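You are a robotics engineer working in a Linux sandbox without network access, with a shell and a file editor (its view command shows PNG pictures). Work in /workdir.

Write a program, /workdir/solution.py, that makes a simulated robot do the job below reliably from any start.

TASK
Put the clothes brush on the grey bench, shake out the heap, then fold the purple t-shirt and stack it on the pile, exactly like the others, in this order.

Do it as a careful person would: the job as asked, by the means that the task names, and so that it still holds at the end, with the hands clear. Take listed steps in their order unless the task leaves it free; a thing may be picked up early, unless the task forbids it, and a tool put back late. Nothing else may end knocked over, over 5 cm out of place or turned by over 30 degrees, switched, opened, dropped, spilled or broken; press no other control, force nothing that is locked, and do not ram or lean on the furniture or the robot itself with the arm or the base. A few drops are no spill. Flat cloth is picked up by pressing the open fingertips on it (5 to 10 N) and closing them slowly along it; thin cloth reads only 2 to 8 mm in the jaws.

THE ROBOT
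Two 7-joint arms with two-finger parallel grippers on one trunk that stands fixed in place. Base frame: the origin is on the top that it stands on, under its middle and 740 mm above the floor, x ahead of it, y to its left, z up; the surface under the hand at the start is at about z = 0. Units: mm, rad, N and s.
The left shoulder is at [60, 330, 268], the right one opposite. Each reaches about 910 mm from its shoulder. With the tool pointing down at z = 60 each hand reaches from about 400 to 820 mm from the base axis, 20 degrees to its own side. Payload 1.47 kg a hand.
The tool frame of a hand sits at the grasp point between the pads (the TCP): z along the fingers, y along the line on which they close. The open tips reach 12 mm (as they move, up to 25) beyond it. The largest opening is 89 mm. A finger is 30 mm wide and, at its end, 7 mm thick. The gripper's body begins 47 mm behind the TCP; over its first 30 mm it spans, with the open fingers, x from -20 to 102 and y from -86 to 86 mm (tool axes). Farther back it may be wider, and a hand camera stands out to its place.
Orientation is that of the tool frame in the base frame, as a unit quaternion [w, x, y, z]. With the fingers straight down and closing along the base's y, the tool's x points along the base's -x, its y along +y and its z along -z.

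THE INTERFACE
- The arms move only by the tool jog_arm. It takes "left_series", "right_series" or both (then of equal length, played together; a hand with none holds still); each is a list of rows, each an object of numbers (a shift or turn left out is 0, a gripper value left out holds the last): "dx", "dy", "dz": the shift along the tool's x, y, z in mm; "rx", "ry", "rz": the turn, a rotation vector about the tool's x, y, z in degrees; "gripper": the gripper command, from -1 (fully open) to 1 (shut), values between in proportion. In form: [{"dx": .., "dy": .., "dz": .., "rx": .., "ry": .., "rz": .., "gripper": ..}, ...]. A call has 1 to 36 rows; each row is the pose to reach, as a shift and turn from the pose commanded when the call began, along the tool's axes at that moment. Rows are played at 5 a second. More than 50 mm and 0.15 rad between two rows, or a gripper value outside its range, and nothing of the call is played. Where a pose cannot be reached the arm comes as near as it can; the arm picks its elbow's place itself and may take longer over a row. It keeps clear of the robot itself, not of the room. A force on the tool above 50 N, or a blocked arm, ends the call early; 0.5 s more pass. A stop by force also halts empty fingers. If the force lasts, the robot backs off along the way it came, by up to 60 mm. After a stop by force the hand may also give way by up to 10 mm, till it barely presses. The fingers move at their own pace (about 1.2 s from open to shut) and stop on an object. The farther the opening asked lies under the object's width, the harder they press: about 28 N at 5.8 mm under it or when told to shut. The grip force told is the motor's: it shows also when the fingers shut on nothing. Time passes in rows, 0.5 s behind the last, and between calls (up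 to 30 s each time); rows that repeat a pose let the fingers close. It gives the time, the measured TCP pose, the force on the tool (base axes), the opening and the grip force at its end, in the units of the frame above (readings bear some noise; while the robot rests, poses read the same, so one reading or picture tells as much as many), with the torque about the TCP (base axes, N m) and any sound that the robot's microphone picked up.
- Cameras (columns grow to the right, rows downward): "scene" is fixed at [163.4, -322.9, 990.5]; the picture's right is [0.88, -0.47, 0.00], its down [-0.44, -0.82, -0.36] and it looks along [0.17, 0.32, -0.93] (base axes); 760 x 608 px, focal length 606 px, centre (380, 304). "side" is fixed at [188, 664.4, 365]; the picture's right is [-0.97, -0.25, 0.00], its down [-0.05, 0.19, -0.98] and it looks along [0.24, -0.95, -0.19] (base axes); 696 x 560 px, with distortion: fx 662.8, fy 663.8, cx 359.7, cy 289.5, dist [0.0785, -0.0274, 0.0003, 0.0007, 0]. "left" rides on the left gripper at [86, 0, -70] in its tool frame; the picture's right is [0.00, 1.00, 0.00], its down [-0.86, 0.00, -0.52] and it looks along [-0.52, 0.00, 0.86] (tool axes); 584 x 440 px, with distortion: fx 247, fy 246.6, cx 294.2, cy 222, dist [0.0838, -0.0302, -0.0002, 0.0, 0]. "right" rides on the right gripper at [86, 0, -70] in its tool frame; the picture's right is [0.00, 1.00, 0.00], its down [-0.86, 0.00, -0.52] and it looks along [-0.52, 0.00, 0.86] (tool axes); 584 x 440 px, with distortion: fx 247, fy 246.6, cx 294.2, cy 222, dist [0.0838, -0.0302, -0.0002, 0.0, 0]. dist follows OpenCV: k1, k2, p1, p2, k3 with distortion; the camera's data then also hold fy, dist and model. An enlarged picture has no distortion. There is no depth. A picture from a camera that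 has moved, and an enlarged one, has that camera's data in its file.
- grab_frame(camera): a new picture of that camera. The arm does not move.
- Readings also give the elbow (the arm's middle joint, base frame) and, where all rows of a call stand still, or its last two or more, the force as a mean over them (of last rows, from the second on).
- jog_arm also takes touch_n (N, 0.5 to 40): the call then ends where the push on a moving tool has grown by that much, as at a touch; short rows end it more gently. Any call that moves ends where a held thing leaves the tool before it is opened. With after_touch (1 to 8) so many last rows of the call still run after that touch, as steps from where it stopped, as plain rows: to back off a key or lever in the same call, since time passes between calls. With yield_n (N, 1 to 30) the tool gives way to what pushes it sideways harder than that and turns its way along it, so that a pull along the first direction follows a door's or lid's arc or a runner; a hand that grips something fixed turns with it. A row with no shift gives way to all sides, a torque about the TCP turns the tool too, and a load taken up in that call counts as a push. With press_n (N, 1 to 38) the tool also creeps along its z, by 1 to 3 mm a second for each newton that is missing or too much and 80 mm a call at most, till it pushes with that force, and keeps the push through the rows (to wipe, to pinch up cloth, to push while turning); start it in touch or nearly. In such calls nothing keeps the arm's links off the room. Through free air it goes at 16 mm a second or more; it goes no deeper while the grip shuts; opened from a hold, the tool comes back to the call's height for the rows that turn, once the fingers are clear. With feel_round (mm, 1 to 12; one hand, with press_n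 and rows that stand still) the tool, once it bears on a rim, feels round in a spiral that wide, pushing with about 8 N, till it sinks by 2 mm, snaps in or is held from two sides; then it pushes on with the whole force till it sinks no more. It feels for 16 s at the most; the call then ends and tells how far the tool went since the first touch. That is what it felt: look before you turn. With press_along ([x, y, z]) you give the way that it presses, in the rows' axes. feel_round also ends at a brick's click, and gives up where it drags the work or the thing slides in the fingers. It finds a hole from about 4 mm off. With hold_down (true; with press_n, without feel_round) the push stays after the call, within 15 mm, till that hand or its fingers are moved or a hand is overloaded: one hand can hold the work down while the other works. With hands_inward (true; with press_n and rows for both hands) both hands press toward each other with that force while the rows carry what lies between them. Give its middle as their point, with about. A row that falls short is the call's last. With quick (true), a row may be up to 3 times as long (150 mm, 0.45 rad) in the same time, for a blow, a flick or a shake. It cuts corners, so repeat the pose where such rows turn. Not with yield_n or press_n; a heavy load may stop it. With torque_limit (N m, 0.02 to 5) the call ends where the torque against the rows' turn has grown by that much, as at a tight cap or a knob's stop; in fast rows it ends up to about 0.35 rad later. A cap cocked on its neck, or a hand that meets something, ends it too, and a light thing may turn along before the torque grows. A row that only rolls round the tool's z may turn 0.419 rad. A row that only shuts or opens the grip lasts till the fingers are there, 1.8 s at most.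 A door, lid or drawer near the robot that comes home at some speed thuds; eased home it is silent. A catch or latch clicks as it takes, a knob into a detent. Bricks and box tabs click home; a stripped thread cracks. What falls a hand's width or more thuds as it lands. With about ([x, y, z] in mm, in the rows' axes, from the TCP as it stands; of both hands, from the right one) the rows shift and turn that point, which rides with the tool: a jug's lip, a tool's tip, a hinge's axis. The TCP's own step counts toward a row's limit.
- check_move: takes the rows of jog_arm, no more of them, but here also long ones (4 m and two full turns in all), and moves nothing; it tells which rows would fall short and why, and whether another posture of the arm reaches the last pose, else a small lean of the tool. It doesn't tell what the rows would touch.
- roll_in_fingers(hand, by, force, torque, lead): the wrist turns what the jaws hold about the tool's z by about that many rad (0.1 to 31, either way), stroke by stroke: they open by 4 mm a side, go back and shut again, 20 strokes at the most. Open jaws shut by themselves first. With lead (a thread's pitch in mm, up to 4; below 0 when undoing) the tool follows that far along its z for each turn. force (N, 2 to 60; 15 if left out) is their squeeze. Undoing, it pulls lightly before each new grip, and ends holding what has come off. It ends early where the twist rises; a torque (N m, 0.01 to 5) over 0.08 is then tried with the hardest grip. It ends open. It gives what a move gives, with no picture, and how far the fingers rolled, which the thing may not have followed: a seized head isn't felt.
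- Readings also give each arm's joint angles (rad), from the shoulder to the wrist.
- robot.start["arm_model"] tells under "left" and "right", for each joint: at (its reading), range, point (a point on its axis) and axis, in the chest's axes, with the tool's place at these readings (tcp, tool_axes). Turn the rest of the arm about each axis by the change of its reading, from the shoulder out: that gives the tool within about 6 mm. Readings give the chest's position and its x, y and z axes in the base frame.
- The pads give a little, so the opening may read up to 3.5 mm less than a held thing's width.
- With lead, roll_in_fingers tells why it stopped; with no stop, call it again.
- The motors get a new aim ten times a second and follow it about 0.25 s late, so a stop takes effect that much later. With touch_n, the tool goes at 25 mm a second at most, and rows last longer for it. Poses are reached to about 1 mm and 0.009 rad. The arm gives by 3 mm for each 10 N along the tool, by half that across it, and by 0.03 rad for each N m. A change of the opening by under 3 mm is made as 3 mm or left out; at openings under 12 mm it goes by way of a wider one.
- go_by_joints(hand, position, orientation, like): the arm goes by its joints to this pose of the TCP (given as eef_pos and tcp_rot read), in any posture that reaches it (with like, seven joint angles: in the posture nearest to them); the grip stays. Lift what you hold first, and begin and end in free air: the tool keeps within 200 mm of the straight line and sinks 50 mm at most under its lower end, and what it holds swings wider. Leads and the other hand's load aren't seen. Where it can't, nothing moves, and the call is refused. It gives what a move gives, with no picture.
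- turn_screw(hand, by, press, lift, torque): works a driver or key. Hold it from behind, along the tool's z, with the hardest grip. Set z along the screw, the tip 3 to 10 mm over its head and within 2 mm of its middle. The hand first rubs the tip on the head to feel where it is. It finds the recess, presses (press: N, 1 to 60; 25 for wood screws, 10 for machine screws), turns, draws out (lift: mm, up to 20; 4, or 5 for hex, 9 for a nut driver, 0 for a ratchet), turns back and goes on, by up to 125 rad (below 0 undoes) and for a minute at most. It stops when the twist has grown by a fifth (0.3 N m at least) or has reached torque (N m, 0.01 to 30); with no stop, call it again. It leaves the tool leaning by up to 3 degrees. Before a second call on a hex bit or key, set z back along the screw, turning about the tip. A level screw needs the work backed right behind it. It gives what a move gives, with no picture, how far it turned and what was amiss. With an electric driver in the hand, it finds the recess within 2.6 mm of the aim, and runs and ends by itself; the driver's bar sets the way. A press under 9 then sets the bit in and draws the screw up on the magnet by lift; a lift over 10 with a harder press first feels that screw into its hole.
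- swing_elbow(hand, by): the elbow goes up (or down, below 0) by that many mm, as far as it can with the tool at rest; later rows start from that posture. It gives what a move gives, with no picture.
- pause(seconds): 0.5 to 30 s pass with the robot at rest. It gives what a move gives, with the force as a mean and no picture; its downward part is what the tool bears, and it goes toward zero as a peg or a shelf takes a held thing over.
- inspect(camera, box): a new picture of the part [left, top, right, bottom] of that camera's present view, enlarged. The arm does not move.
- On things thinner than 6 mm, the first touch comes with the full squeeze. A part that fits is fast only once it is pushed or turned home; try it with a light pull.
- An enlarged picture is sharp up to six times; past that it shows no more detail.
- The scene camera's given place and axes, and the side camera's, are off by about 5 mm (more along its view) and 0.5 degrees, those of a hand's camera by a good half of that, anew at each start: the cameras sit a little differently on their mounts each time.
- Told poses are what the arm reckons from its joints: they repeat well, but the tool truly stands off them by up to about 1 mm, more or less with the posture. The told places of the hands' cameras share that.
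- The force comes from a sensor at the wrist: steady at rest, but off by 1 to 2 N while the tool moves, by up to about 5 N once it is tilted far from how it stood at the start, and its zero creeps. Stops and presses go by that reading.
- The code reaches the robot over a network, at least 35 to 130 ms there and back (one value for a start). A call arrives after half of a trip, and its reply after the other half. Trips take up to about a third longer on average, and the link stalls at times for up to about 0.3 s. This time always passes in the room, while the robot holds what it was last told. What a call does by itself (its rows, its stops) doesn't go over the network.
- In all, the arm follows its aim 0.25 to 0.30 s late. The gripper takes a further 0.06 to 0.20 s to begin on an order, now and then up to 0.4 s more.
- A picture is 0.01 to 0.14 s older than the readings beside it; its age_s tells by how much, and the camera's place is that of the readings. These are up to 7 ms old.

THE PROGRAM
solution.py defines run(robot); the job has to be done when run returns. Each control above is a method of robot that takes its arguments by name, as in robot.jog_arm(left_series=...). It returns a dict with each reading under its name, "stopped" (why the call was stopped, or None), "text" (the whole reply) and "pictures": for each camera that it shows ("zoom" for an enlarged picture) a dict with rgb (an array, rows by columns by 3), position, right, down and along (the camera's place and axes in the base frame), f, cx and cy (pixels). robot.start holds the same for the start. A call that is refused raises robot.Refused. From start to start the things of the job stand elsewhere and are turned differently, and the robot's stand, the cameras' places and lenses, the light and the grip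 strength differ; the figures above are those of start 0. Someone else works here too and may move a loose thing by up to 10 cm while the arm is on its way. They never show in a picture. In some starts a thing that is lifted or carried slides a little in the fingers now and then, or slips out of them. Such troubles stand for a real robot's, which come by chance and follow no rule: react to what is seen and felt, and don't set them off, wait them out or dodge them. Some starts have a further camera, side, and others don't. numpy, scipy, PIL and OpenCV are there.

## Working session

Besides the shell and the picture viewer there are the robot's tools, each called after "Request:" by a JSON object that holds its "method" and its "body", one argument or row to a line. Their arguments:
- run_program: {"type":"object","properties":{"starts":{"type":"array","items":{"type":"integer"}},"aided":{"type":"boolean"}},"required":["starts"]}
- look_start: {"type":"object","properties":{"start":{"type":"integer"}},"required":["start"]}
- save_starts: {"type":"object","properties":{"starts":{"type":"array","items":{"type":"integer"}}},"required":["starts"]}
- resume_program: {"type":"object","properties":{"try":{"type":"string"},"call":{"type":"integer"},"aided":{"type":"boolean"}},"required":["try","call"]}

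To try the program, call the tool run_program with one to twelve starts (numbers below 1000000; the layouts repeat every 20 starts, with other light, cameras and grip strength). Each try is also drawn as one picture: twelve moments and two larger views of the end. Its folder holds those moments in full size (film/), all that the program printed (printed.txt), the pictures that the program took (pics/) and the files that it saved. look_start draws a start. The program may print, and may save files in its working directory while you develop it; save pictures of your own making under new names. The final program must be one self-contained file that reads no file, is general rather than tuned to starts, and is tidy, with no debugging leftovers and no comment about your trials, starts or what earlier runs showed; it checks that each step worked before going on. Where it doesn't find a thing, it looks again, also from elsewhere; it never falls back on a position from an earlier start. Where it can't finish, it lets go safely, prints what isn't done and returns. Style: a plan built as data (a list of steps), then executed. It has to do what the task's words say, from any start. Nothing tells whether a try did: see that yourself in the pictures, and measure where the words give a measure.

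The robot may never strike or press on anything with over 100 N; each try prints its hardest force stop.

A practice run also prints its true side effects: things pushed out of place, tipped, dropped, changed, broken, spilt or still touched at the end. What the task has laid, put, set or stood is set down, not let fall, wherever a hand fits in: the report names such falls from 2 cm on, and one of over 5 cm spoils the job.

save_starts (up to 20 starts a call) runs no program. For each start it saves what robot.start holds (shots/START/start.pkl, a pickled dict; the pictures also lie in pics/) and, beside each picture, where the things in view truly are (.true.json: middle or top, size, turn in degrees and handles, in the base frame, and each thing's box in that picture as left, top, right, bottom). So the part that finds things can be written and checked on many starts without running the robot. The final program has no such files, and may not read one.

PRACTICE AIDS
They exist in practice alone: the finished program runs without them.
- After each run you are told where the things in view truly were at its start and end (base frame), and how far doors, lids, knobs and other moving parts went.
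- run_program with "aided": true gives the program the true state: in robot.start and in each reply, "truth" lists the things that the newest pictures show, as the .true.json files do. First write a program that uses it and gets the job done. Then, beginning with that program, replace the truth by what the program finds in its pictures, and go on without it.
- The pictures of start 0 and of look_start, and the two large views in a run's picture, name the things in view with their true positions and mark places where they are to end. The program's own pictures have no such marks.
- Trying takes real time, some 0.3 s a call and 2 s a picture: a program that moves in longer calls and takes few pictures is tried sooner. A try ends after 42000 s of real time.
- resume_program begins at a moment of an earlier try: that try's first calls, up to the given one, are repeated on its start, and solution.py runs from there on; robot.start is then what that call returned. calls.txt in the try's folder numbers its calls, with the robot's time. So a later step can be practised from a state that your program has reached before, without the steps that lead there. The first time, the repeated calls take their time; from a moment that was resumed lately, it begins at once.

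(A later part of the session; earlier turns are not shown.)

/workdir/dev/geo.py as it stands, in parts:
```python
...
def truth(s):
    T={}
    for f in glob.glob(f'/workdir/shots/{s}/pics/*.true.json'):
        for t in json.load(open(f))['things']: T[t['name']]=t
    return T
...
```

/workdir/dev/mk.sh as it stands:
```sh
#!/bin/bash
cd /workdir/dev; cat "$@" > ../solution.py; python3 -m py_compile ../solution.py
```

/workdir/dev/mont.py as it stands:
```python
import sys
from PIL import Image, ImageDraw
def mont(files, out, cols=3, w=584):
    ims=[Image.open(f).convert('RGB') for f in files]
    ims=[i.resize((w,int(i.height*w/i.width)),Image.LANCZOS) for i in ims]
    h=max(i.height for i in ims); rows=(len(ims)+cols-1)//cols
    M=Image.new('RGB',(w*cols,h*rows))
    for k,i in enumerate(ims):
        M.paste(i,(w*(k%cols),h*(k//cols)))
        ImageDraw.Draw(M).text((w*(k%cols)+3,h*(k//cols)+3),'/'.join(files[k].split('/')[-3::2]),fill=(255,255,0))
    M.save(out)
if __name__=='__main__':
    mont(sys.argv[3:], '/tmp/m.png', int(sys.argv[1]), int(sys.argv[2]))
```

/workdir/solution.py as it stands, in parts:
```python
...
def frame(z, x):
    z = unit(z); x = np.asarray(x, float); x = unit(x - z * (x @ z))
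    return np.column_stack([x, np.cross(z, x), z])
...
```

View /workdir/start0/pics/000_scene.png

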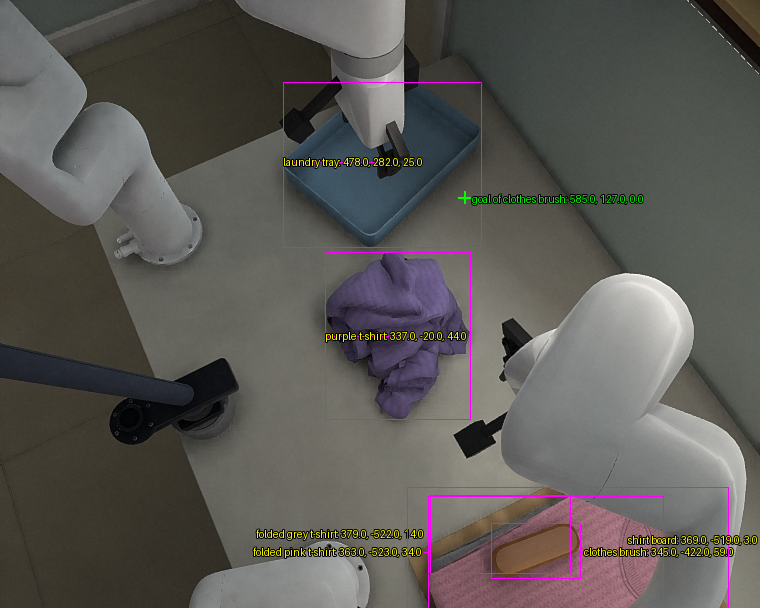

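```bash
cd /workdir; cat dev/e4.py; for s in 3 6 7 18; do ls runs/006_start$s/pics/*.png | xargs -n1 basename | tr '\n' ' '; echo; done; grep -h "pinch\|grip" runs/006_start6/log.txt | cut -c1-220 | head -30
```

```text
def thing(r, name): return [t for t in r['truth'] if name in t['name']][0]
def ext(g): return float(np.interp(g, [0, 15, 30, 45, 60, 75, 89], [24.2, 24.7, 24.6, 23.1, 20.6, 16.9, 12.]))
def rays(p, uv):
    uv = np.asarray(uv, float).reshape(-1, 1, 2)
    K = np.array([[p['f'], 0, p['cx']], [0, p.get('fy', p['f']), p['cy']], [0, 0, 1.]])
    n = cv2.undistortPoints(uv, K, np.array(p.get('dist', np.zeros(5)), float))[:, 0]
    return n[:, :1] * p['right'] + n[:, 1:] * p['down'] + p['along']
def purple(p, z=4.):
    L = np.log(cv2.GaussianBlur(p['rgb'].astype(np.float32), (0, 0), 1.0) + 3)
    r, bl = L[..., 0] - L[..., 1], L[..., 2] - L[..., 1]
    m = ((bl > 0.19) & (r > 0.0) & (bl > r + 0.04) & (L[..., 2] > 3.3)).astype(np.uint8)
    m = cv2.morphologyEx(m, cv2.MORPH_OPEN, np.ones((3, 3), np.uint8))
    n, lab, st, _ = cv2.connectedComponentsWithStats(m)
    if n < 2: return np.zeros((0, 2))
    k = 1 + np.argmax(st[1:, 4]); v, u = np.nonzero(lab == k)
    d = rays(p, np.c_[u, v][::2]); d = d[d[:, 2] < -0.15]
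    return (p['position'] + d * ((z - p['position'][2]) / d[:, 2:]))[:, :2]
def tip_of(pts, d):
    d = unit(d); s = pts @ d; tip = pts[s > s.max() - 4].mean(0)
    near = pts[np.linalg.norm(pts - tip, axis=1) < 60]
    return tip, unit(near.mean(0) - tip)
def radial(h, p): return math.degrees(math.atan2(p[1] - SG[h] * 330, p[0] - 60))
def pick_heading(h, p, axis_deg):
    r = radial(h, p); return r + (axis_deg - r + 90) % 180 - 90
def run(robot):
    b = Bot(robot); S = robot.start
    style = {114: 'A', 104: 'B', 140: 'C', 145: 'A', 119: 'D', 77: 'B', 131: 'A', 250: 'B', 49: 'C', 266: 'D', 168: 'D', 169: 'D', 105: 'C'}[round(S['left_eef_pos'][1])]
    log('style', style)
    cx, cy = thing(S, 'bench')['top'][:2]
    fast = dict(step=95., astep=0.25, kw=dict(quick=True))
    for h in ('left', 'right'):
        b.last = robot.go_by_joints(hand=h, position=[380., SG[h] * 330., 350.], orientation=R2q(tool(0)), like=[0, -0.2, 0, 1.9, 0, 1.4, 0]); b.log('joints')
    b.move(left=([380, 330, 350], tool(0, 25)), right=([380, -330, 350], tool(0, 25)))
    T = {t['name']: t for r in (S, robot.grab_frame(camera='left'), robot.grab_frame(camera='right')) for t in r['truth']}
    br, tr, pl, heap = T['clothes brush'], T['laundry tray'], T['folded pink t-shirt'], T['purple t-shirt']
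    c = np.array(br['centre'])
    b.move(right=([c[0], c[1], 200], tool(br['yaw'])), grip=gap(75))
    b.move(right=[c[0], c[1], 72], step=30); b.grip(1, 'right')
    b.move(right=[c[0], c[1], 130], step=30)
    b.move(right=([cx + 230, cy - 560, 130], tool(0))); b.move(right=[cx + 230, cy - 560, 28.5], step=25)
    b.grip(gap(70), 'right'); b.move(right=b.pos('right') + [0, 0, 250])
    h = 'right'
    yaw = (tr['yaw'] + 90) % 180 - 90; a = math.radians(yaw); side = np.array([-math.sin(a), math.cos(a), 0]) * SG[h]
    g = np.array(tr['centre']) * [1, 1, 0] + side * 110
    if np.hypot(g[0] - 60, g[1] + 330) > 690:
        h = 'left'; side = -side; g = g + side * 220; b.move(right=[300, cy - 520, 330])
    else: b.move(left=([200, 600, 350], tool(50)))
    b.move(**{h: (g + [0, 0, 280], tool(yaw))}, grip=gap(45))
    b.move(**{h: g + [0, 0, 38]}, step=35); b.grip(1, h)
    b.move(**{h: g + [0, 0, 270]}, step=35)
    yaw = pl['yaw'] + 90; a = math.radians(yaw); side = np.array([-math.sin(a), math.cos(a), 0]) * SG[h]
    g = np.array(pl['centre']) * [1, 1, 0] + side * 110 + [0, -40, 0]
    b.move(**{h: (g + [0, 0, 270], tool(yaw))}); b.move(**{h: g + [0, 0, 95]}, step=35)
    b.move(**{h: g + [0, 0, 70]}, step=3, kw=dict(touch_n=3.)); b.grip(gap(45), h); b.move(**{h: g + [0, 0, 260]})
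    RR = ([300, max(cy - 350, -450), 330], tool(0, 20))
    b.move(right=RR, left=([330, 330, 330], tool(0)), grip=-1)

    def pinch(h, p, axis):
        g0 = {'A': 60, 'B': 60, 'C': 80, 'D': 45}[style]
        R = tool(pick_heading(h, p, math.degrees(math.atan2(axis[1], axis[0]))))
        b.move(**{h: ([*p, 75], R)}, grip=gap(g0), **fast)
        P = lambda g, c=0.8: np.array([*p, ext(g) + c])
        down_ = [(P(g0, c), R, gap(g0)) for c in (25, 10, 3)]
        n = math.ceil(g0 / 11)
        if style == 'B':
            b.play({h: down_}, 'down')
            b.play({h: [(b.pos(h), R, gap(g0 * (1 - i / n))) for i in (0, 0, *range(1, n + 1), n)]}, 'pinch', press_n=6.)
        else:
            b.play({h: down_ + [(P(g0), R, gap(g0))] + [(P(g0 * (1 - max(0, i - .7) / n)), R, gap(g0 * (1 - i / n))) for i in range(1, n + 1)] + [(P(0, 1.5), R, 1.), (P(0, 2), R, 1.)]}, 'pinch')
        b.play({h: [(np.array([*p, z]), R, 1.) for z in (32, 45, 80)]}, 'lift')
        return b.last[h + '_finger_gap'] > 0.7
    def pick_tip(h, guess, d):
        for k in range(2):
            hd = radial(h, guess); u = np.array([math.cos(math.radians(hd)), math.sin(math.radians(hd))])
            q = guess - u * 90 + unit(d) * 30
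            b.move(**{h: ([*q, 250], tool(hd, 15))}, grip=gap(75), **fast)
            tip, into = tip_of(purple(b.pic(h)), d); log('tip', tip.round(), into.round(2))
            if pinch(h, tip + into * (25 + 12 * k), into): return tip
            guess = tip
        raise SystemExit
    def hang(z, y, tilt):
        p = [min(cx - 10, 270), y, z]; R = tool(radial('left', p), tilt)
        b.move(left=([p[0], p[1], z * .55], tool(radial('left', p), tilt * .3)), **fast)
        b.move(left=(p, R), **fast)
        b.play({'left': [(np.array(p) + [0, 0, dz], R, None) for dz in (-110, -110, 0, 0, 0)]}, 'shake', quick=True)
        b.pic('side'); return np.array(p)
    def line(h, pts, step=45., grip=None):
        path = []; p0, R0 = b.pos(h), b.rot(h)
        for p, R in pts:
            p = np.array(p, float); rv = Rot.from_matrix(R0.T @ R).as_rotvec(); n = math.ceil(max(np.linalg.norm(p - p0) / step, np.linalg.norm(rv) / .13))
            path += [(p0 + (p - p0) * i / n, R0 @ Rot.from_rotvec(rv * i / n).as_matrix(), grip) for i in range(1, n + 1)]; p0, R0 = p, R
        b.play({h: path}, 'line')
    c = heap['centre']; yt = max(cy + 90, -60); X = 330
    b.move(left=([c[0], c[1], 230], tool(-30)), **fast); b.move(left=[c[0], c[1], heap['top_z'] - 40], step=45)
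    b.play({'left': [(b.pos('left') + [0, 0, .3 * i], b.rot('left'), gap(max(0, 89 - 14 * i))) for i in range(1, 10)]}, 'close')
    p = hang(700, yt - 30, 60)
    line('left', [([X, yt + 400, 220], tool(0, 15)), ([X, yt + 440, 70], tool(0))])
    b.grip(gap(70), 'left'); b.move(left=b.pos('left') + [0, 0, 200], **fast); b.pic('scene')
    guess = np.array([X - 30, yt + 150.])
    for cycle in range(3):
        pick_tip('left', guess, [0, -1])
        p = hang(900, yt, 88)
        line('left', [([X, yt + 340, 540], tool(0, 45))])
        b.move(right=([280, yt - 130, 250], tool(50, 15)), grip=gap(75), **fast)
        pts = purple(b.pic('right')); b.pic('side')
        tip, into = tip_of(pts, [0, -1]); L = np.linalg.norm(tip - b.pos('left')[:2]) + 540; log('rope', L, tip)
        if L > 830 or cycle == 1: break
        b.move(right=RR, **fast)
        line('left', [([X, yt + 440, 250], tool(0, 15)), ([X, yt + 440, 70], tool(0))])
        b.grip(gap(70), 'left'); b.move(left=b.pos('left') + [0, 0, 200], **fast); guess = tip
    if not pinch('right', tip + into * 25, into): pick_tip('right', tip, [0, -1])
    yc = cy + 315; X0 = min(cx - 20, 260)
    def both(x, z, w, tilt, **kw): b.move(**{h: ([x, yc + SG[h] * w / 2, z], tool(0, tilt)) for h in SG}, **kw)
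    def stretch(w0):
        both(X0, 620, w0, 50, **fast)
        b.move(**{h: b.pos(h) + [0, SG[h] * 120, 0] for h in SG}, step=5, kw=dict(touch_n=2.5))
        w = b.pos('left')[1] - b.pos('right')[1]; log('WIDTH', w); b.pic('scene'); b.pic('side'); return w
    w = stretch(min(L, 900) - 170)
    both(X0 - 40, 580, w - 15, 50); both(X0 + 280, 200, w - 15, 25)
    r = robot.grab_frame(camera='scene'); C = np.array(thing(r, 'purple')['own_corners']); log(C.tolist()); b.pic('side')
    held = {h: int(np.argmin(np.linalg.norm(C - b.pos(h), axis=1))) for h in SG}; log('held', held)
    hs = [h for h in SG if held[h] >= 2]
    if len(hs) != 1: return
    h = hs[0]; s1 = C[5 - held[h]]
    b.move(**{h: ([X0 + 300, b.pos(h)[1] * .8 + yc * .2, 70], tool(0, 0))}); b.grip(gap(70), h); b.move(**{h: b.pos(h) + [0, 0, 200]}, **fast)
    pick_tip(h, s1[:2], [-1, 0])
    w = stretch(520)
    both(X0 - 60, 620, w - 10, 50); both(cx + 300, 130, w - 10, 20); both(cx + 335, 40, w - 10, 20); b.pic('scene'); b.pic('side')
    b.grip(gap(50), 'left', 'right')
    b.move(**{h: ([330, yc + SG[h] * 300, 380], tool(0, 25)) for h in SG}, grip=-1, **fast)
    for cam in ('scene', 'left', 'right', 'side'): b.pic(cam)
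000_left.png 000_right.png 000_scene.png 000_side.png 005_left.png 006_right.png 041_side.png 046_scene.png 048_left.png 057_side.png 061_right.png 062_side.png 069_left.png 078_side.png 081_right.png 082_side.png 090_scene.png 091_side.png 094_scene.png 095_side.png 100_left.png 108_scene.png 109_side.png 113_scene.png 114_side.png 117_scene.png 118_left.png 119_right.png 120_side.png 
000_left.png 000_right.png 000_scene.png 000_side.png 005_left.png 006_right.png 041_side.png 046_scene.png 048_left.png 057_side.png 060_right.png 061_side.png 069_left.png 077_side.png 081_right.png 082_side.png 089_scene.png 090_side.png 093_scene.png 094_side.png 099_right.png 
000_left.png 000_right.png 000_scene.png 000_side.png 005_left.png 006_right.png 041_side.png 046_scene.png 048_left.png 058_side.png 061_right.png 062_side.png 070_left.png 080_side.png 083_right.png 084_side.png 093_scene.png 094_side.png 097_scene.png 098_side.png 
000_left.png 000_right.png 000_scene.png 000_side.png 005_left.png 006_right.png 042_side.png 047_scene.png 049_left.png 058_side.png 062_right.png 063_side.png 070_left.png 079_side.png 082_right.png 083_side.png 090_scene.png 091_side.png 094_scene.png 095_side.png 100_left.png 108_scene.png 109_side.png 113_scene.png 114_side.png 117_scene.png 118_left.png 119_right.png 120_side.png 
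[20s clk 13.7] grip stop=None | l [379.7, 330.5, 350.1] F[-0.1, -0.2, 0.0] gap 88.8 g0.1 | r [322.6, -316.0, 72.5] F[-0.4, 0.7, -0.4] gap 41.6 g26.8
[32s clk 20.3] grip stop=None | l [379.7, 330.5, 350.1] F[-0.2, -0.3, -0.2] gap 88.8 g0.0 | r [524.9, -713.4, 28.4] F[0.3, 0.2, -0.2] gap 69.6 g0.0
[49s clk 33.5] grip stop=None | l [199.2, 599.9, 350.1] F[0.0, -0.3, 0.0] gap 88.8 g0.0 | r [425.5, 228.8, 37.8] F[0.0, -0.7, -0.6] gap 2.8 g25.6
[76s clk 46.1] grip stop=None | l [199.2, 599.9, 350.1] F[0.0, -0.3, -0.1] gap 88.8 g0.0 | r [395.3, -552.2, 92.5] F[0.1, 0.0, 0.2] gap 44.8 g0.0
[1810s clk 87.4] grip stop=None | l [330.5, 381.4, 69.9] F[-0.1, 0.1, -0.1] gap 70.4 g0.0 | r [300.3, -449.7, 329.8] F[0.1, 0.0, -0.3] gap 88.8 g0.1
[2354s clk 101.9] pinch stop=None | l [296.2, 147.6, 29.0] F[0.8, -0.6, 6.8] gap 6.8 g5.7 | r [300.3, -449.7, 329.8] F[0.2, -0.3, 0.3] gap 88.8 g0.1
[3002s clk 119.4] grip stop=None | l [329.7, 379.6, 69.5] F[0.1, 0.1, 0.1] gap 70.0 g0.0 | r [299.1, -450.2, 330.1] F[0.5, 0.1, -0.2] gap 74.8 g0.0
[3160s clk 128.1] pinch stop=None | l [364.4, 75.5, 30.9] F[-2.1, -0.4, 10.0] gap 6.8 g24.2 | r [299.1, -450.2, 330.1] F[0.2, 0.3, -0.1] gap 74.8 g0.1
[3573s clk 145.2] pinch stop=None | l [331.5, 279.1, 539.4] F[-0.2, 0.0, -1.3] gap 5.6 g21.1 | r [191.1, 159.9, 28.5] F[1.5, 0.9, 4.7] gap 3.2 g25.0
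[3783s clk 158.8] grip stop=None | l [539.7, 459.1, 200.4] F[0.0, -0.2, -0.9] gap 5.6 g20.5 | r [559.9, -74.7, 70.2] F[-0.1, 0.0, -0.2] gap 70.4 g0.1
```

```bash
cd /workdir; python3 - <<'E'
import sys; sys.path.insert(0,'dev')
from geo import *
T=truth(1)
for k,t in T.items(): print(k,{a:b for a,b in t.items() if a in('centre','size','yaw','top')})
for s in range(20):
    T=truth(s); g=lambda n:[t for k,t in T.items() if n in k]
    f=lambda n:(lambda t:(np.round(t[0]['centre'][:2]).astype(int).tolist(),round(t[0].get('yaw',0))) if t else None)(g(n))
    print(s,'bench',f('bench'),'pile',f('pink'),'board',f('board'),'tray',f('tray'),'brush',f('brush'),'heap',f('purple'),'basket',f('basket'))
E
```

```text
clothes brush {'centre': [396.0, -383.0, 59.0], 'size': [126.0, 42.0, 30.0], 'yaw': -11.0}
grey bench {'top': [345.0, -253.0, 0.0], 'size': [1380.0, 780.0], 'yaw': -90.0}
purple t-shirt {'centre': [353.0, -65.0, 44.0]}
laundry tray {'centre': [401.0, 203.0, 25.0], 'size': [310.0, 230.0, 50.0], 'yaw': 177.0}
folded pink t-shirt {'centre': [409.0, -484.0, 34.0], 'size': [286.0, 372.0, 20.0], 'yaw': -94.0}
folded grey t-shirt {'centre': [426.0, -486.0, 14.0], 'size': [286.0, 372.0, 20.0], 'yaw': -97.0}
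shirt board {'centre': [416.0, -480.0, 3.0], 'size': [320.0, 390.0, 5.0], 'yaw': -95.0}Traceback (most recent call last):
  File "<stdin>", line 8, in <module>
  File "<stdin>", line 7, in <lambda>
  File "<stdin>", line 7, in <lambda>
KeyError: 'centre'
```

```bash
cd /workdir; python3 - <<'E'
import sys; sys.path.insert(0,'dev')
from geo import *
for s in range(20):
    T=truth(s); g=lambda n:[t for k,t in T.items() if n in k]
    f=lambda n:(lambda t:(*np.round(t[0].get('centre',t[0].get('top'))[:2]).astype(int).tolist(),round(t[0].get('yaw',0))) if t else None)(g(n))
    print(s,'bench',f('bench')[:2],'pile',f('pink'),'board',f('board'),'tray',f('tray'),'brush',f('brush'),[k for k in T if not any(n in k for n in 'bench pink board tray brush purple grey'.split())])
E
grep -ril "basket" runs shots --include=*.txt --include=*.json | head; python3 dev/mont.py 3 560 runs/006_start3/pics/{094_scene,113_scene,118_left,119_right}.png runs/006_start18/pics/{094_scene,117_scene}.png runs/006_start6/pics/{093_scene,099_right}.png runs/006_start7/pics/097_scene.png
```

```text
0 bench (345, -253) pile (363, -523, -92) board (369, -519, -93) tray (478, 282, -161) brush (345, -422, -9) []
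1 bench (345, -253) pile (409, -484, -94) board (416, -480, -95) tray (401, 203, 177) brush (396, -383, -11) []
2 bench (345, -203) pile (412, -468, -73) board (417, -462, -74) tray (402, 306, -153) brush (362, -379, 10) []
3 bench (295, -153) pile (354, -423, -85) board (360, -419, -86) tray (343, 330, 168) brush (324, -326, -2) []
4 bench (295, 147) pile (376, -88, -79) board (382, -83, -80) tray (181, 650, -156) brush (336, 6, 4) []
5 bench (295, 147) pile (390, -108, -69) board (395, -102, -70) tray (196, 656, 177) brush (334, -23, 14) []
6 bench (295, -153) pile (368, -406, -75) board (373, -401, -76) tray (443, 338, 171) brush (322, -316, 8) []
7 bench (245, -203) pile (345, -465, -98) board None tray (372, 302, 164) brush (337, -364, -15) []
8 bench (345, -3) pile (420, -256, -80) board (426, -251, -81) tray (259, 565, 176) brush (381, -162, 3) []
9 bench (295, 147) pile (328, -90, -92) board (335, -87, -93) tray (194, 644, -177) brush (310, 10, -9) []
10 bench (295, -203) pile (378, -433, -103) board (385, -431, -104) tray (318, 335, 175) brush (379, -331, -20) []
11 bench (295, 147) pile (320, -99, -86) board (326, -95, -87) tray (203, 674, -171) brush (292, -1, -3) []
12 bench (295, -303) pile (335, -578, -84) board (341, -573, -85) tray (325, 215, 166) brush (302, -481, -1) []
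13 bench (345, -103) pile (384, -348, -71) board (389, -342, -72) tray (367, 392, -169) brush (331, -261, 12) []
14 bench (295, -253) pile (393, -494, -74) board (398, -488, -75) tray None brush (345, -404, 9) ['orange cloth']
15 bench (295, -103) pile (345, -354, -81) board (351, -349, -83) tray (418, 451, -168) brush (309, -259, 1) []
16 bench (295, 147) pile (321, -76, -101) board (328, -74, -102) tray None brush (319, 25, -18) []
17 bench (345, -153) pile (397, -402, -104) board (404, -399, -105) tray (409, 368, 153) brush (401, -300, -21) []
18 bench (295, -203) pile (380, -445, -92) board (387, -441, -94) tray (437, 322, -172) brush (363, -345, -10) []
19 bench (345, -303) pile (351, -557, -102) board (358, -554, -103) tray (423, 168, -171) brush (350, -455, -19) []
```

View /tmp/m.png

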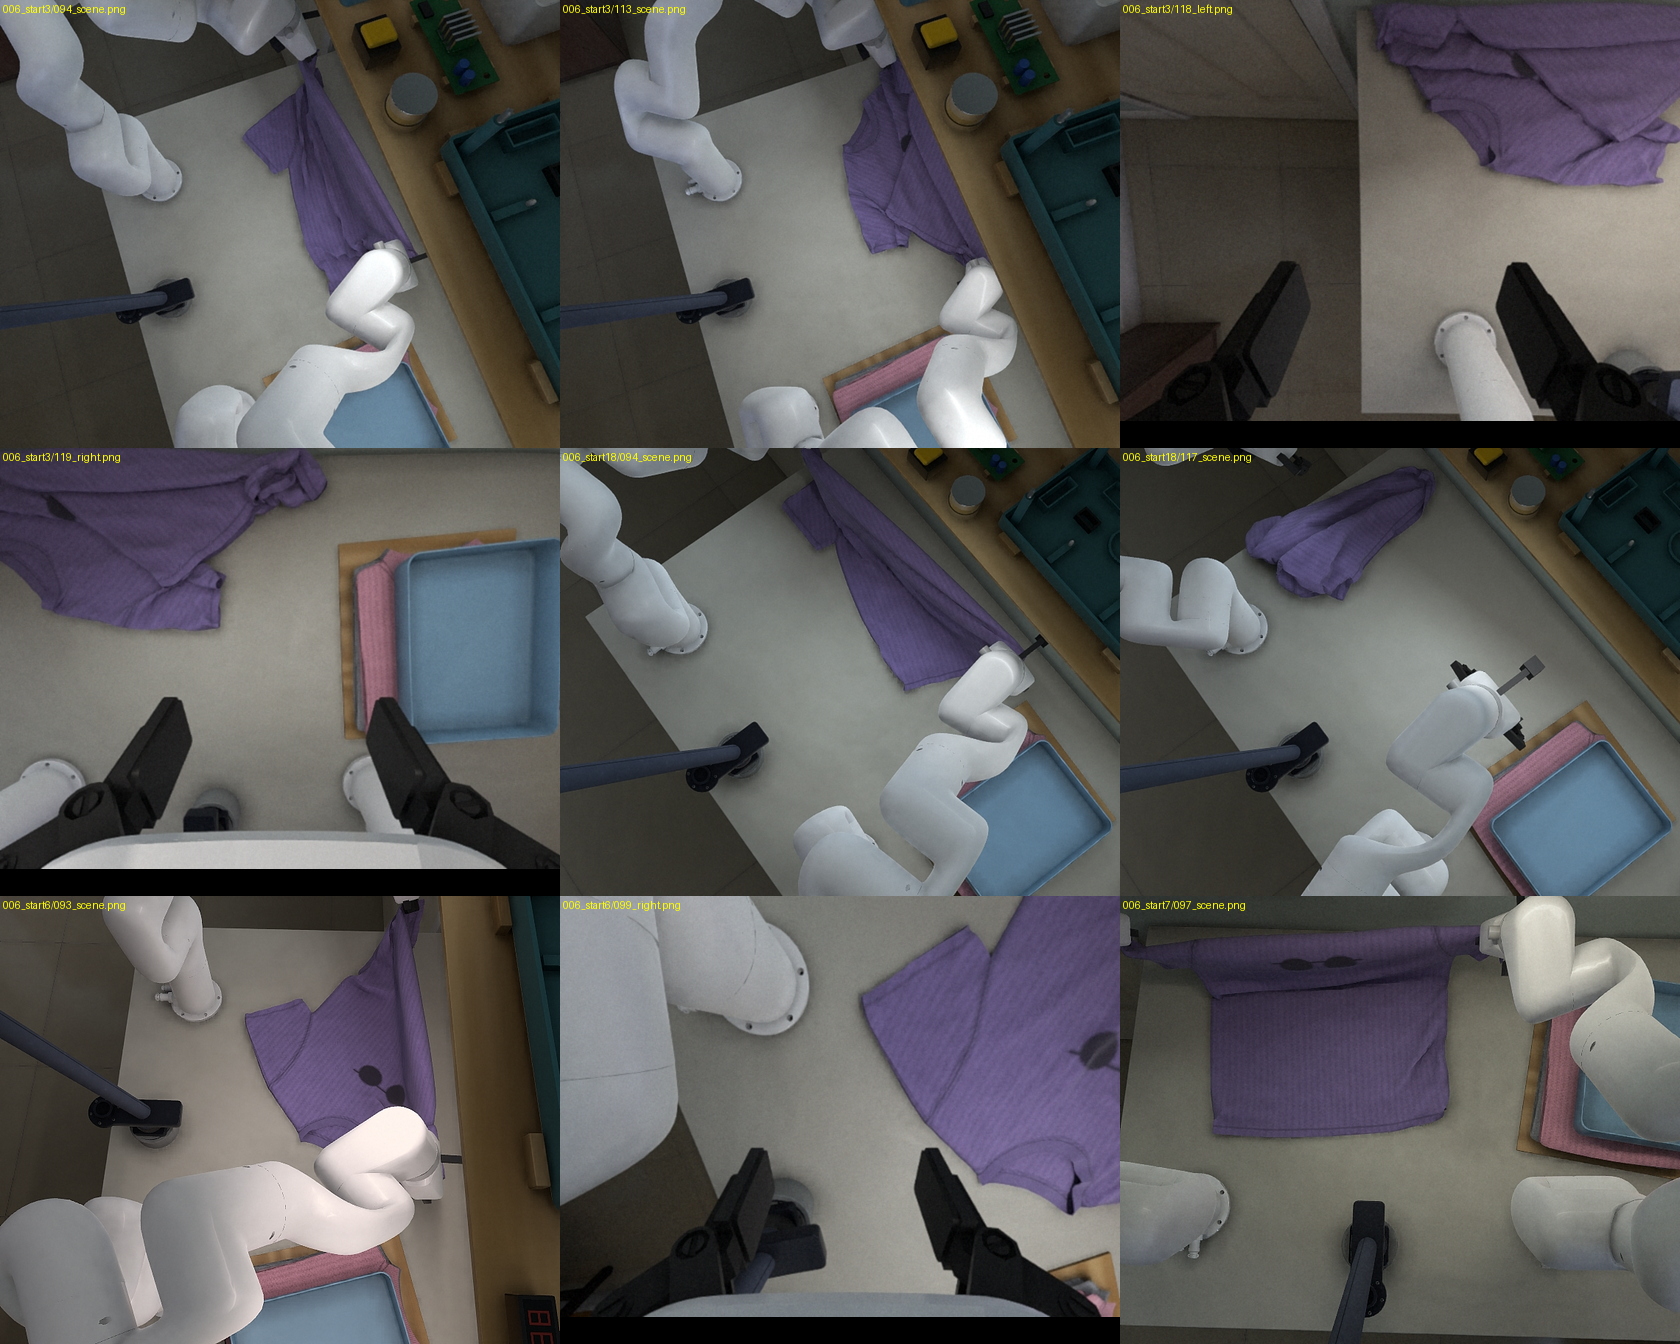

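```bash
cd /workdir
cat > dev/p1.py <<'E'
"""Put the clothes brush on the bench, shake out the purple t-shirt, fold it and stack it on the pile.

All lengths are mm and all angles degrees, in the robot's base frame.
"""
import itertools
import math
from dataclasses import dataclass

import cv2
import numpy as np
from scipy.spatial import cKDTree
from scipy.spatial.transform import Rotation, Slerp


class Trouble(Exception):
    """A step did not work."""


# ---------------------------------------------------------------- plane geometry

def direction(angle):
    return np.array([math.cos(math.radians(angle)), math.sin(math.radians(angle))])


def bearing(vector):
    vector = np.asarray(vector)
    return np.degrees(np.arctan2(vector[..., 1], vector[..., 0]))


def length(vector):
    return np.linalg.norm(vector, axis=-1)


def wrap(angle, about=0.0, period=360.0):
    return about + (angle - about + period / 2) % period - period / 2


def turned(points, angle):
    c, s = direction(angle)
    return np.asarray(points) @ np.array([[c, s], [-s, c]])


@dataclass
class Box:
    """A rectangle seen from above; size[0] is measured along its angle."""
    middle: np.ndarray
    size: tuple
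    angle: float

    def at(self, along, across=0.0):
        return self.middle + turned([along, across], self.angle)

    def local(self, points):
        return turned(np.asarray(points) - self.middle, -self.angle)

    def corners(self):
        return np.array([self.at(a * self.size[0] / 2, b * self.size[1] / 2)
                         for a, b in ((1, 1), (1, -1), (-1, -1), (-1, 1))])

    def distance(self, points):
        """How far points lie outside the rectangle; below zero inside it."""
        beyond = np.abs(self.local(points)) - np.array(self.size) / 2
        return length(np.maximum(beyond, 0)) + np.minimum(beyond.max(axis=-1), 0)


# ---------------------------------------------------------------- the arms and the room
# A pose is [x, y, z, heading, lean, opening] of the point between the fingertips. The heading is
# the side on which the hand camera stands, so the jaws close across it. The lean tips the fingers
# away from the shoulder, which lengthens the reach and draws the camera back from the wall.

HANDS = ("left", "right")
SIDE = {"left": 1, "right": -1}
SHOULDER = {hand: np.array([60.0, 330.0 * SIDE[hand], 268.0]) for hand in HANDS}
TIP = 22.0                      # fingertips beyond the TCP
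WIDE_OPEN = 89.0
WRIST_BACK, WRIST_IN, WRIST_REACH = 269.0, 76.0, 632.0
ROLL_RANGE = 125.0              # heading to either side of the arm's own direction
HULL = np.array([               # balls around the hand: tool x, y, z from the fingertips, and radius
    [0, 0, -20, 18], [0, 58, -85, 30], [0, -58, -85, 30], [86, 0, -92, 27], [0, 0, -160, 52], [0, 0, -285, 62]])
FINGERS_DOWN = Rotation.from_euler("x", 180, degrees=True)
BENCH_SIZE = (780.0, 1380.0)
SHELF_DEPTH, SHELF_HEIGHT = 300.0, 695.0
FAST, STEADY, SLOW = 110.0, 48.0, 25.0      # mm a row
JAW_STEP = 11.0                             # mm of opening a row


def outward(hand, position):
    return bearing(np.asarray(position)[..., :2] - SHOULDER[hand][:2])


def orientation(hand, poses):
    out = outward(hand, poses)
    angles = np.stack([out, -poses[..., 4], poses[..., 3] - out], axis=-1)
    return Rotation.from_euler("ZYZ", angles, degrees=True) * FINGERS_DOWN


def heading_along(hand, position, axis):
    """Of the two headings along an axis, the one that rolls the wrist less."""
    return float(wrap(axis, outward(hand, position) + 10, 180))


@dataclass
class Room:
    """The edges of the bench. Walls stand behind it and to its right, and a shelf hangs over it."""
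    near: float
    back: float
    right: float
    left: float

    def margin(self, hand, poses):
        """The least of what is left of the arm's reach and of the hand's distance from the room."""
        lean = np.radians(poses[:, 4])
        out = length(poses[:, :2] - SHOULDER[hand][:2]) - WRIST_BACK * np.sin(lean) - WRIST_IN * np.cos(lean)
        up = poses[:, 2] - SHOULDER[hand][2] + WRIST_BACK * np.cos(lean) - WRIST_IN * np.sin(lean)
        x, y, z = (poses[:, :3, None] + orientation(hand, poses).as_matrix() @ HULL[:, :3].T).transpose(1, 0, 2)
        shelf = np.maximum(self.back - SHELF_DEPTH - x, SHELF_HEIGHT - z)
        clear = np.minimum.reduce([self.back - 8 - x, y - self.right - 8, shelf]) - HULL[:, 3]
        return np.minimum(WRIST_REACH - np.hypot(out, up), clear.min(axis=1))

    def lean(self, hand, poses):
        """For each pose the least lean that fits, its own at least, and the margin there."""
        poses = np.atleast_2d(np.asarray(poses, float))
        leans = np.arange(0.0, 91.0, 2.0)
        trial = np.repeat(poses, len(leans), axis=0)
        trial[:, 4] = np.maximum(trial[:, 4], np.tile(leans, len(poses)))
        margin = self.margin(hand, trial).reshape(len(poses), -1)
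        best = np.argmax(np.minimum(margin, 0), axis=1)
        return np.maximum(poses[:, 4], leans[best]), margin[np.arange(len(poses)), best]

    def strain(self, hand, place, heading, z=5.0):
        """How awkward it is to set both fingertips down at a place; infinite where they can't be."""
        lean, margin = (value[0] for value in self.lean(hand, [*place, z, heading, 0]))
        roll = wrap(heading - outward(hand, place))
        slant = abs(lean * math.sin(math.radians(roll)))
        crowded = (length(place - SHOULDER[hand][:2]) < 180 or length(place) < 130
                   or min(length(place - SHOULDER[other][:2]) for other in HANDS) < 160)
        if margin < 0 or crowded or lean > 44 or slant > 9 or abs(roll) > ROLL_RANGE:
            return math.inf
        return lean + 2 * slant


def changed(values, names, change):
    """A copy of a vector with the named entries of a waypoint put in."""
    values = values.copy()
    for name, index in names.items():
        if name in change:
            values[index] = change[name]
    return values


class Arms:
    """Moves the hands through waypoints. A waypoint is a dict of the values that change."""
    POSE = {"place": slice(0, 2), "z": 2, "heading": 3, "lean": 4, "opening": 5}
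    BAR = {"place": slice(0, 2), "z": slice(2, 4), "angle": 4, "width": 5, "opening": 6}

    def __init__(self, robot):
        self.robot = robot
        self.now = robot.start
        self.room = None
        self.opening = dict.fromkeys(HANDS, WIDE_OPEN)
        self.holding = set()

    def tcp(self, hand):
        w, x, y, z = self.now[hand + "_tcp_rot"]
        return np.array(self.now[hand + "_eef_pos"], float), Rotation.from_quat([x, y, z, w])

    def gap(self, hand):
        return self.now[hand + "_finger_gap"]

    def pose(self, hand):
        position, turn = self.tcp(hand)
        fingers = turn.apply([0, 0, 1])
        tip = position + TIP * fingers
        out = outward(hand, tip)
        lean = math.degrees(math.atan2(fingers[:2] @ direction(out), -fingers[2]))
        upright = Rotation.from_euler("YZ", [lean, -out], degrees=True) * turn
        return np.array([*tip, out + bearing(upright.apply([1, 0, 0])), lean, self.opening[hand]])

    def bar(self):
        """Both hands as the ends of a bar: middle, both heights, angle from right to left, width, opening."""
        left, right = self.pose("left"), self.pose("right")
        span = left[:3] - right[:3]
        return np.array([*(left[:2] + right[:2]) / 2, left[2], right[2], wrap(bearing(span), 90), length(span), left[5]])

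    def unwind(self, hand, pose):
        """Go to a pose with the elbow up and the wrist in the middle of its range."""
        pose = np.array(pose, float)
        turn = orientation(hand, pose)
        self.now = self.robot.go_by_joints(
            hand=hand, position=(pose[:3] - turn.apply([0, 0, TIP])).tolist(),
            orientation=np.roll(turn.as_quat(), 1).tolist(), like=[0, -0.2, 0, 1.9, 0, 1.4, 0])

    def move(self, paths, speed=FAST, **options):
        """Play a list of waypoints for each hand named in paths."""
        here = {hand: self.pose(hand) for hand in paths}
        legs = []
        for step in itertools.zip_longest(*paths.values(), fillvalue={}):
            goal = {hand: changed(here[hand], self.POSE, {"lean": 0, **change}) for hand, change in zip(paths, step)}
            legs.append(({hand: np.linspace(here[hand], goal[hand], 24) for hand in paths},
                         min(change.get("speed", speed) for change in step)))
            here = goal
        return self.play(legs, **options)

    def carry(self, path, speed=STEADY, **options):
        """Play waypoints of the bar between the hands; the hands turn with it."""
        first = here = self.bar()
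        start = {hand: self.pose(hand) for hand in HANDS}
        legs = []
        for change in path:
            goal = changed(here, self.BAR, change)
            bars = np.linspace(here, goal, 24)
            level = np.sqrt(np.maximum(bars[:, 5] ** 2 - (bars[:, 2] - bars[:, 3]) ** 2, 1))
            half = np.array([direction(angle) for angle in bars[:, 4]]) * level[:, None] / 2
            leg = {}
            for index, hand in enumerate(HANDS):
                place = bars[:, :2] + SIDE[hand] * half
                out = outward(hand, place)
                heading = np.clip(start[hand][3] + bars[:, 4] - first[4], out - ROLL_RANGE, out + ROLL_RANGE)
                lean = np.linspace(0 if legs else start[hand][4], 0, len(bars))
                leg[hand] = np.column_stack([place, bars[:, 2 + index], heading, lean, bars[:, 6]])
            legs.append((leg, change.get("speed", speed)))
            here = goal
        return self.play(legs, **options)

    def rows(self, legs):
        """Cut legs, each a dense run of poses with a speed, into rows of TCP position, turn and opening."""
        last = {hand: (*self.tcp(hand), self.opening[hand]) for hand in legs[0][0]}
        rows = []
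        for leg, speed in legs:
            tracks, cost = {}, 1e-4
            for hand, poses in leg.items():
                poses = poses.copy()
                poses[:, 4] = self.room.lean(hand, poses)[0]
                turns = Rotation.concatenate([last[hand][1], orientation(hand, poses[1:])])
                positions = np.vstack([last[hand][0], poses[1:, :3] - turns[1:].apply([0, 0, TIP])])
                swing = (turns[:-1].inv() * turns[1:]).magnitude() / (0.3 if speed > STEADY else 0.135)
                cost = np.maximum(cost, np.maximum(length(np.diff(positions, axis=0)) / speed, swing))
                tracks[hand] = positions, turns, last[hand][2], poses[-1, 5]
            spent = np.concatenate([[0], np.cumsum(cost)])
            count = math.ceil(max(spent[-1], *(abs(goal - start) / JAW_STEP - 0.5 for *_, start, goal in tracks.values())))
            for number, mark in enumerate(np.linspace(0, spent[-1], count + 1)[1:], 1):
                for hand, (positions, turns, start, goal) in tracks.items():
                    done = JAW_STEP * (number + 0.5) >= abs(goal - start)
                    last[hand] = (np.array([np.interp(mark, spent, axis) for axis in positions.T]), Slerp(spent, turns)(mark),
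                                  goal if done else start + math.copysign(JAW_STEP * (number + 0.2), goal - start))
                rows.append(dict(last))
        return rows

    def send(self, rows, options):
        series = {}
        for hand in rows[0]:
            origin, turn = self.tcp(hand)
            series[hand + "_series"] = [
                dict(zip(("dx", "dy", "dz", "rx", "ry", "rz", "gripper"),
                         map(float, [*turn.inv().apply(position - origin), *(turn.inv() * goal).as_rotvec(degrees=True),
                                     1 - 2 * opening / WIDE_OPEN])))
                for position, goal, opening in (row[hand] for row in rows)]
        self.now = self.robot.jog_arm(**series, **options)

    def play(self, legs, **options):
        """Run the legs and check the outcome. Returns whether a wanted touch ended them early."""
        rows = self.rows(legs)
        if max(speed for _, speed in legs) > STEADY:
            options["quick"] = True
        goal = rows[-1]
        for hand, (_, _, opening) in goal.items():
            self.opening[hand] = opening
            if opening > 0:
                self.holding.discard(hand)
        restarts = 3
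        while rows:
            batch, rows = rows[:36], rows[36:]
            self.send(batch, options)
            if any(self.gap(hand) < 0.8 for hand in self.holding):
                raise Trouble("what was held slipped out of the fingers")
            why = self.now["stopped"]
            if why and "left the tool" in why and restarts:
                restarts -= 1
                if "press_n" not in options:
                    away = [sum(length(row[hand][0] - self.tcp(hand)[0]) for hand in row) for row in batch]
                    rows = batch[int(np.argmin(away)):] + rows
            elif why and "touch_n" in options:
                return True
            elif why:
                raise Trouble(f"the arm was stopped: {why}")
        if "press_n" not in options and any(length(goal[hand][0] - self.tcp(hand)[0]) > 20 for hand in goal):
            raise Trouble("a hand did not get to its place")
        return False
E
cat > dev/e6.py <<'E'

import time
LOG = open('log.txt', 'w')
def log(*a): print(*a, file=LOG, flush=True)
def run(robot):
    A = Arms(robot); S = robot.start
    cx, cy = [t for t in S['truth'] if 'bench' in t['name']][0]['top'][:2]
    A.room = Room(cx - 390, cx + 390, cy - 690, cy + 690)
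    def st(tag): log(tag, 'clk', A.now['clock'], A.now['stopped'], *[f"| {A.pose(h).round(1).tolist()} F{A.now[h+'_force']} gap {A.gap(h)} g{A.now[h+'_grip_force']}" for h in HANDS])
    for h in HANDS:
        A.unwind(h, [400, SIDE[h] * 330, 360, 0, 24]); st('unwind')
    T = {t['name']: t for r in (S, robot.grab_frame(camera='left'), robot.grab_frame(camera='right')) for t in r['truth']}
    pl = np.array(T['folded pink t-shirt']['centre'][:2]); tr = np.array(T['laundry tray']['centre'][:2])
    A.move({'right': [dict(place=pl - [45, 0], z=300, heading=0, lean=22)], 'left': [dict(place=[max(tr[0] - 45, 260), max(tr[1], pl[1] + 500)], z=300, heading=0, lean=22)]}); st('look')
    r = [robot.grab_frame(camera=c) for c in HANDS]
    log({t['name']: t.get('centre', t.get('top')) for q in r for t in q['truth']})
    if cy in (-3, -103):
        P = {'left': np.array([cx + 280, cy + 300]), 'right': np.array([cx + 280, cy + 0])}
        for z0, n in ((6, 2), (30, 2), (30, 0)):
            A.move({h: [dict(z=280), dict(place=P[h], heading=90, opening=60), dict(z=z0, speed=70)] if z0 == 6 else [dict(z=z0, opening=60)] for h in HANDS}); st('hover')
            A.move({h: [{}] * n + [dict(opening=0), {}] for h in HANDS}, speed=STEADY, press_n=6); st('press'); log(A.now['text'][:400])
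        A.move({h: [dict(z=30, opening=60)] for h in HANDS})
        for v in (5, 3):
            A.move({h: [dict(z=-15)] for h in HANDS}, speed=v, touch_n=5); st('touch'); log(A.now['text'][:300])
            A.move({h: [dict(z=30)] for h in HANDS})
        A.move({h: [dict(z=250)] for h in HANDS})
E
bash dev/mk.sh p1.py e6.py; python3 - <<'E'
import sys,os; sys.path.insert(0,'/workdir'); os.chdir('/tmp')
from solution import *
sys.path.insert(0,'/workdir/dev'); import geo,time
class Rb: start=geo.start(0)
A=Arms(Rb); A.room=Room(-45,735,-943,437); print(A.pose('left'),A.pose('right'),A.bar())
t=time.time(); 
def send(rows,o): print(len(rows),o,[ (r['left'][0].round().tolist(),round(r['left'][2])) for r in rows])
A.send=send
try: A.move({'left':[dict(place=[600,400],z=500,heading=90),dict(opening=0),{}]})
except Trouble as e: print(e,time.time()-t)
E
```

```text
[ 374.8         113.9         315.3        -179.88540848    0.
   89.        ] [ 3.70211957e+02 -2.76456088e+02  3.15300220e+02  1.80114898e+02
 -2.06504663e-01  8.90000000e+01] [372.50597826 -81.27804413 315.3        315.30022     89.32660606
 390.38305008  89.        ]
26 {'quick': True} [([388.0, 131.0, 348.0], 89), ([402.0, 148.0, 359.0], 89), ([415.0, 165.0, 370.0], 89), ([420.0, 179.0, 378.0], 89), ([433.0, 196.0, 388.0], 89), ([445.0, 213.0, 399.0], 89), ([458.0, 230.0, 410.0], 89), ([470.0, 247.0, 421.0], 89), ([482.0, 264.0, 431.0], 89), ([495.0, 281.0, 442.0], 89), ([508.0, 298.0, 452.0], 89), ([520.0, 315.0, 463.0], 89), ([532.0, 331.0, 473.0], 89), ([545.0, 348.0, 483.0], 89), ([557.0, 364.0, 493.0], 89), ([569.0, 381.0, 503.0], 89), ([582.0, 398.0, 513.0], 89), ([582.0, 398.0, 513.0], 76), ([582.0, 398.0, 513.0], 65), ([582.0, 398.0, 513.0], 54), ([582.0, 398.0, 513.0], 43), ([582.0, 398.0, 513.0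], 32), ([582.0, 398.0, 513.0], 21), ([582.0, 398.0, 513.0], 10), ([582.0, 398.0, 513.0], 0), ([582.0, 398.0, 513.0], 0)]
a hand did not get to its place 0.01387929916381836
```

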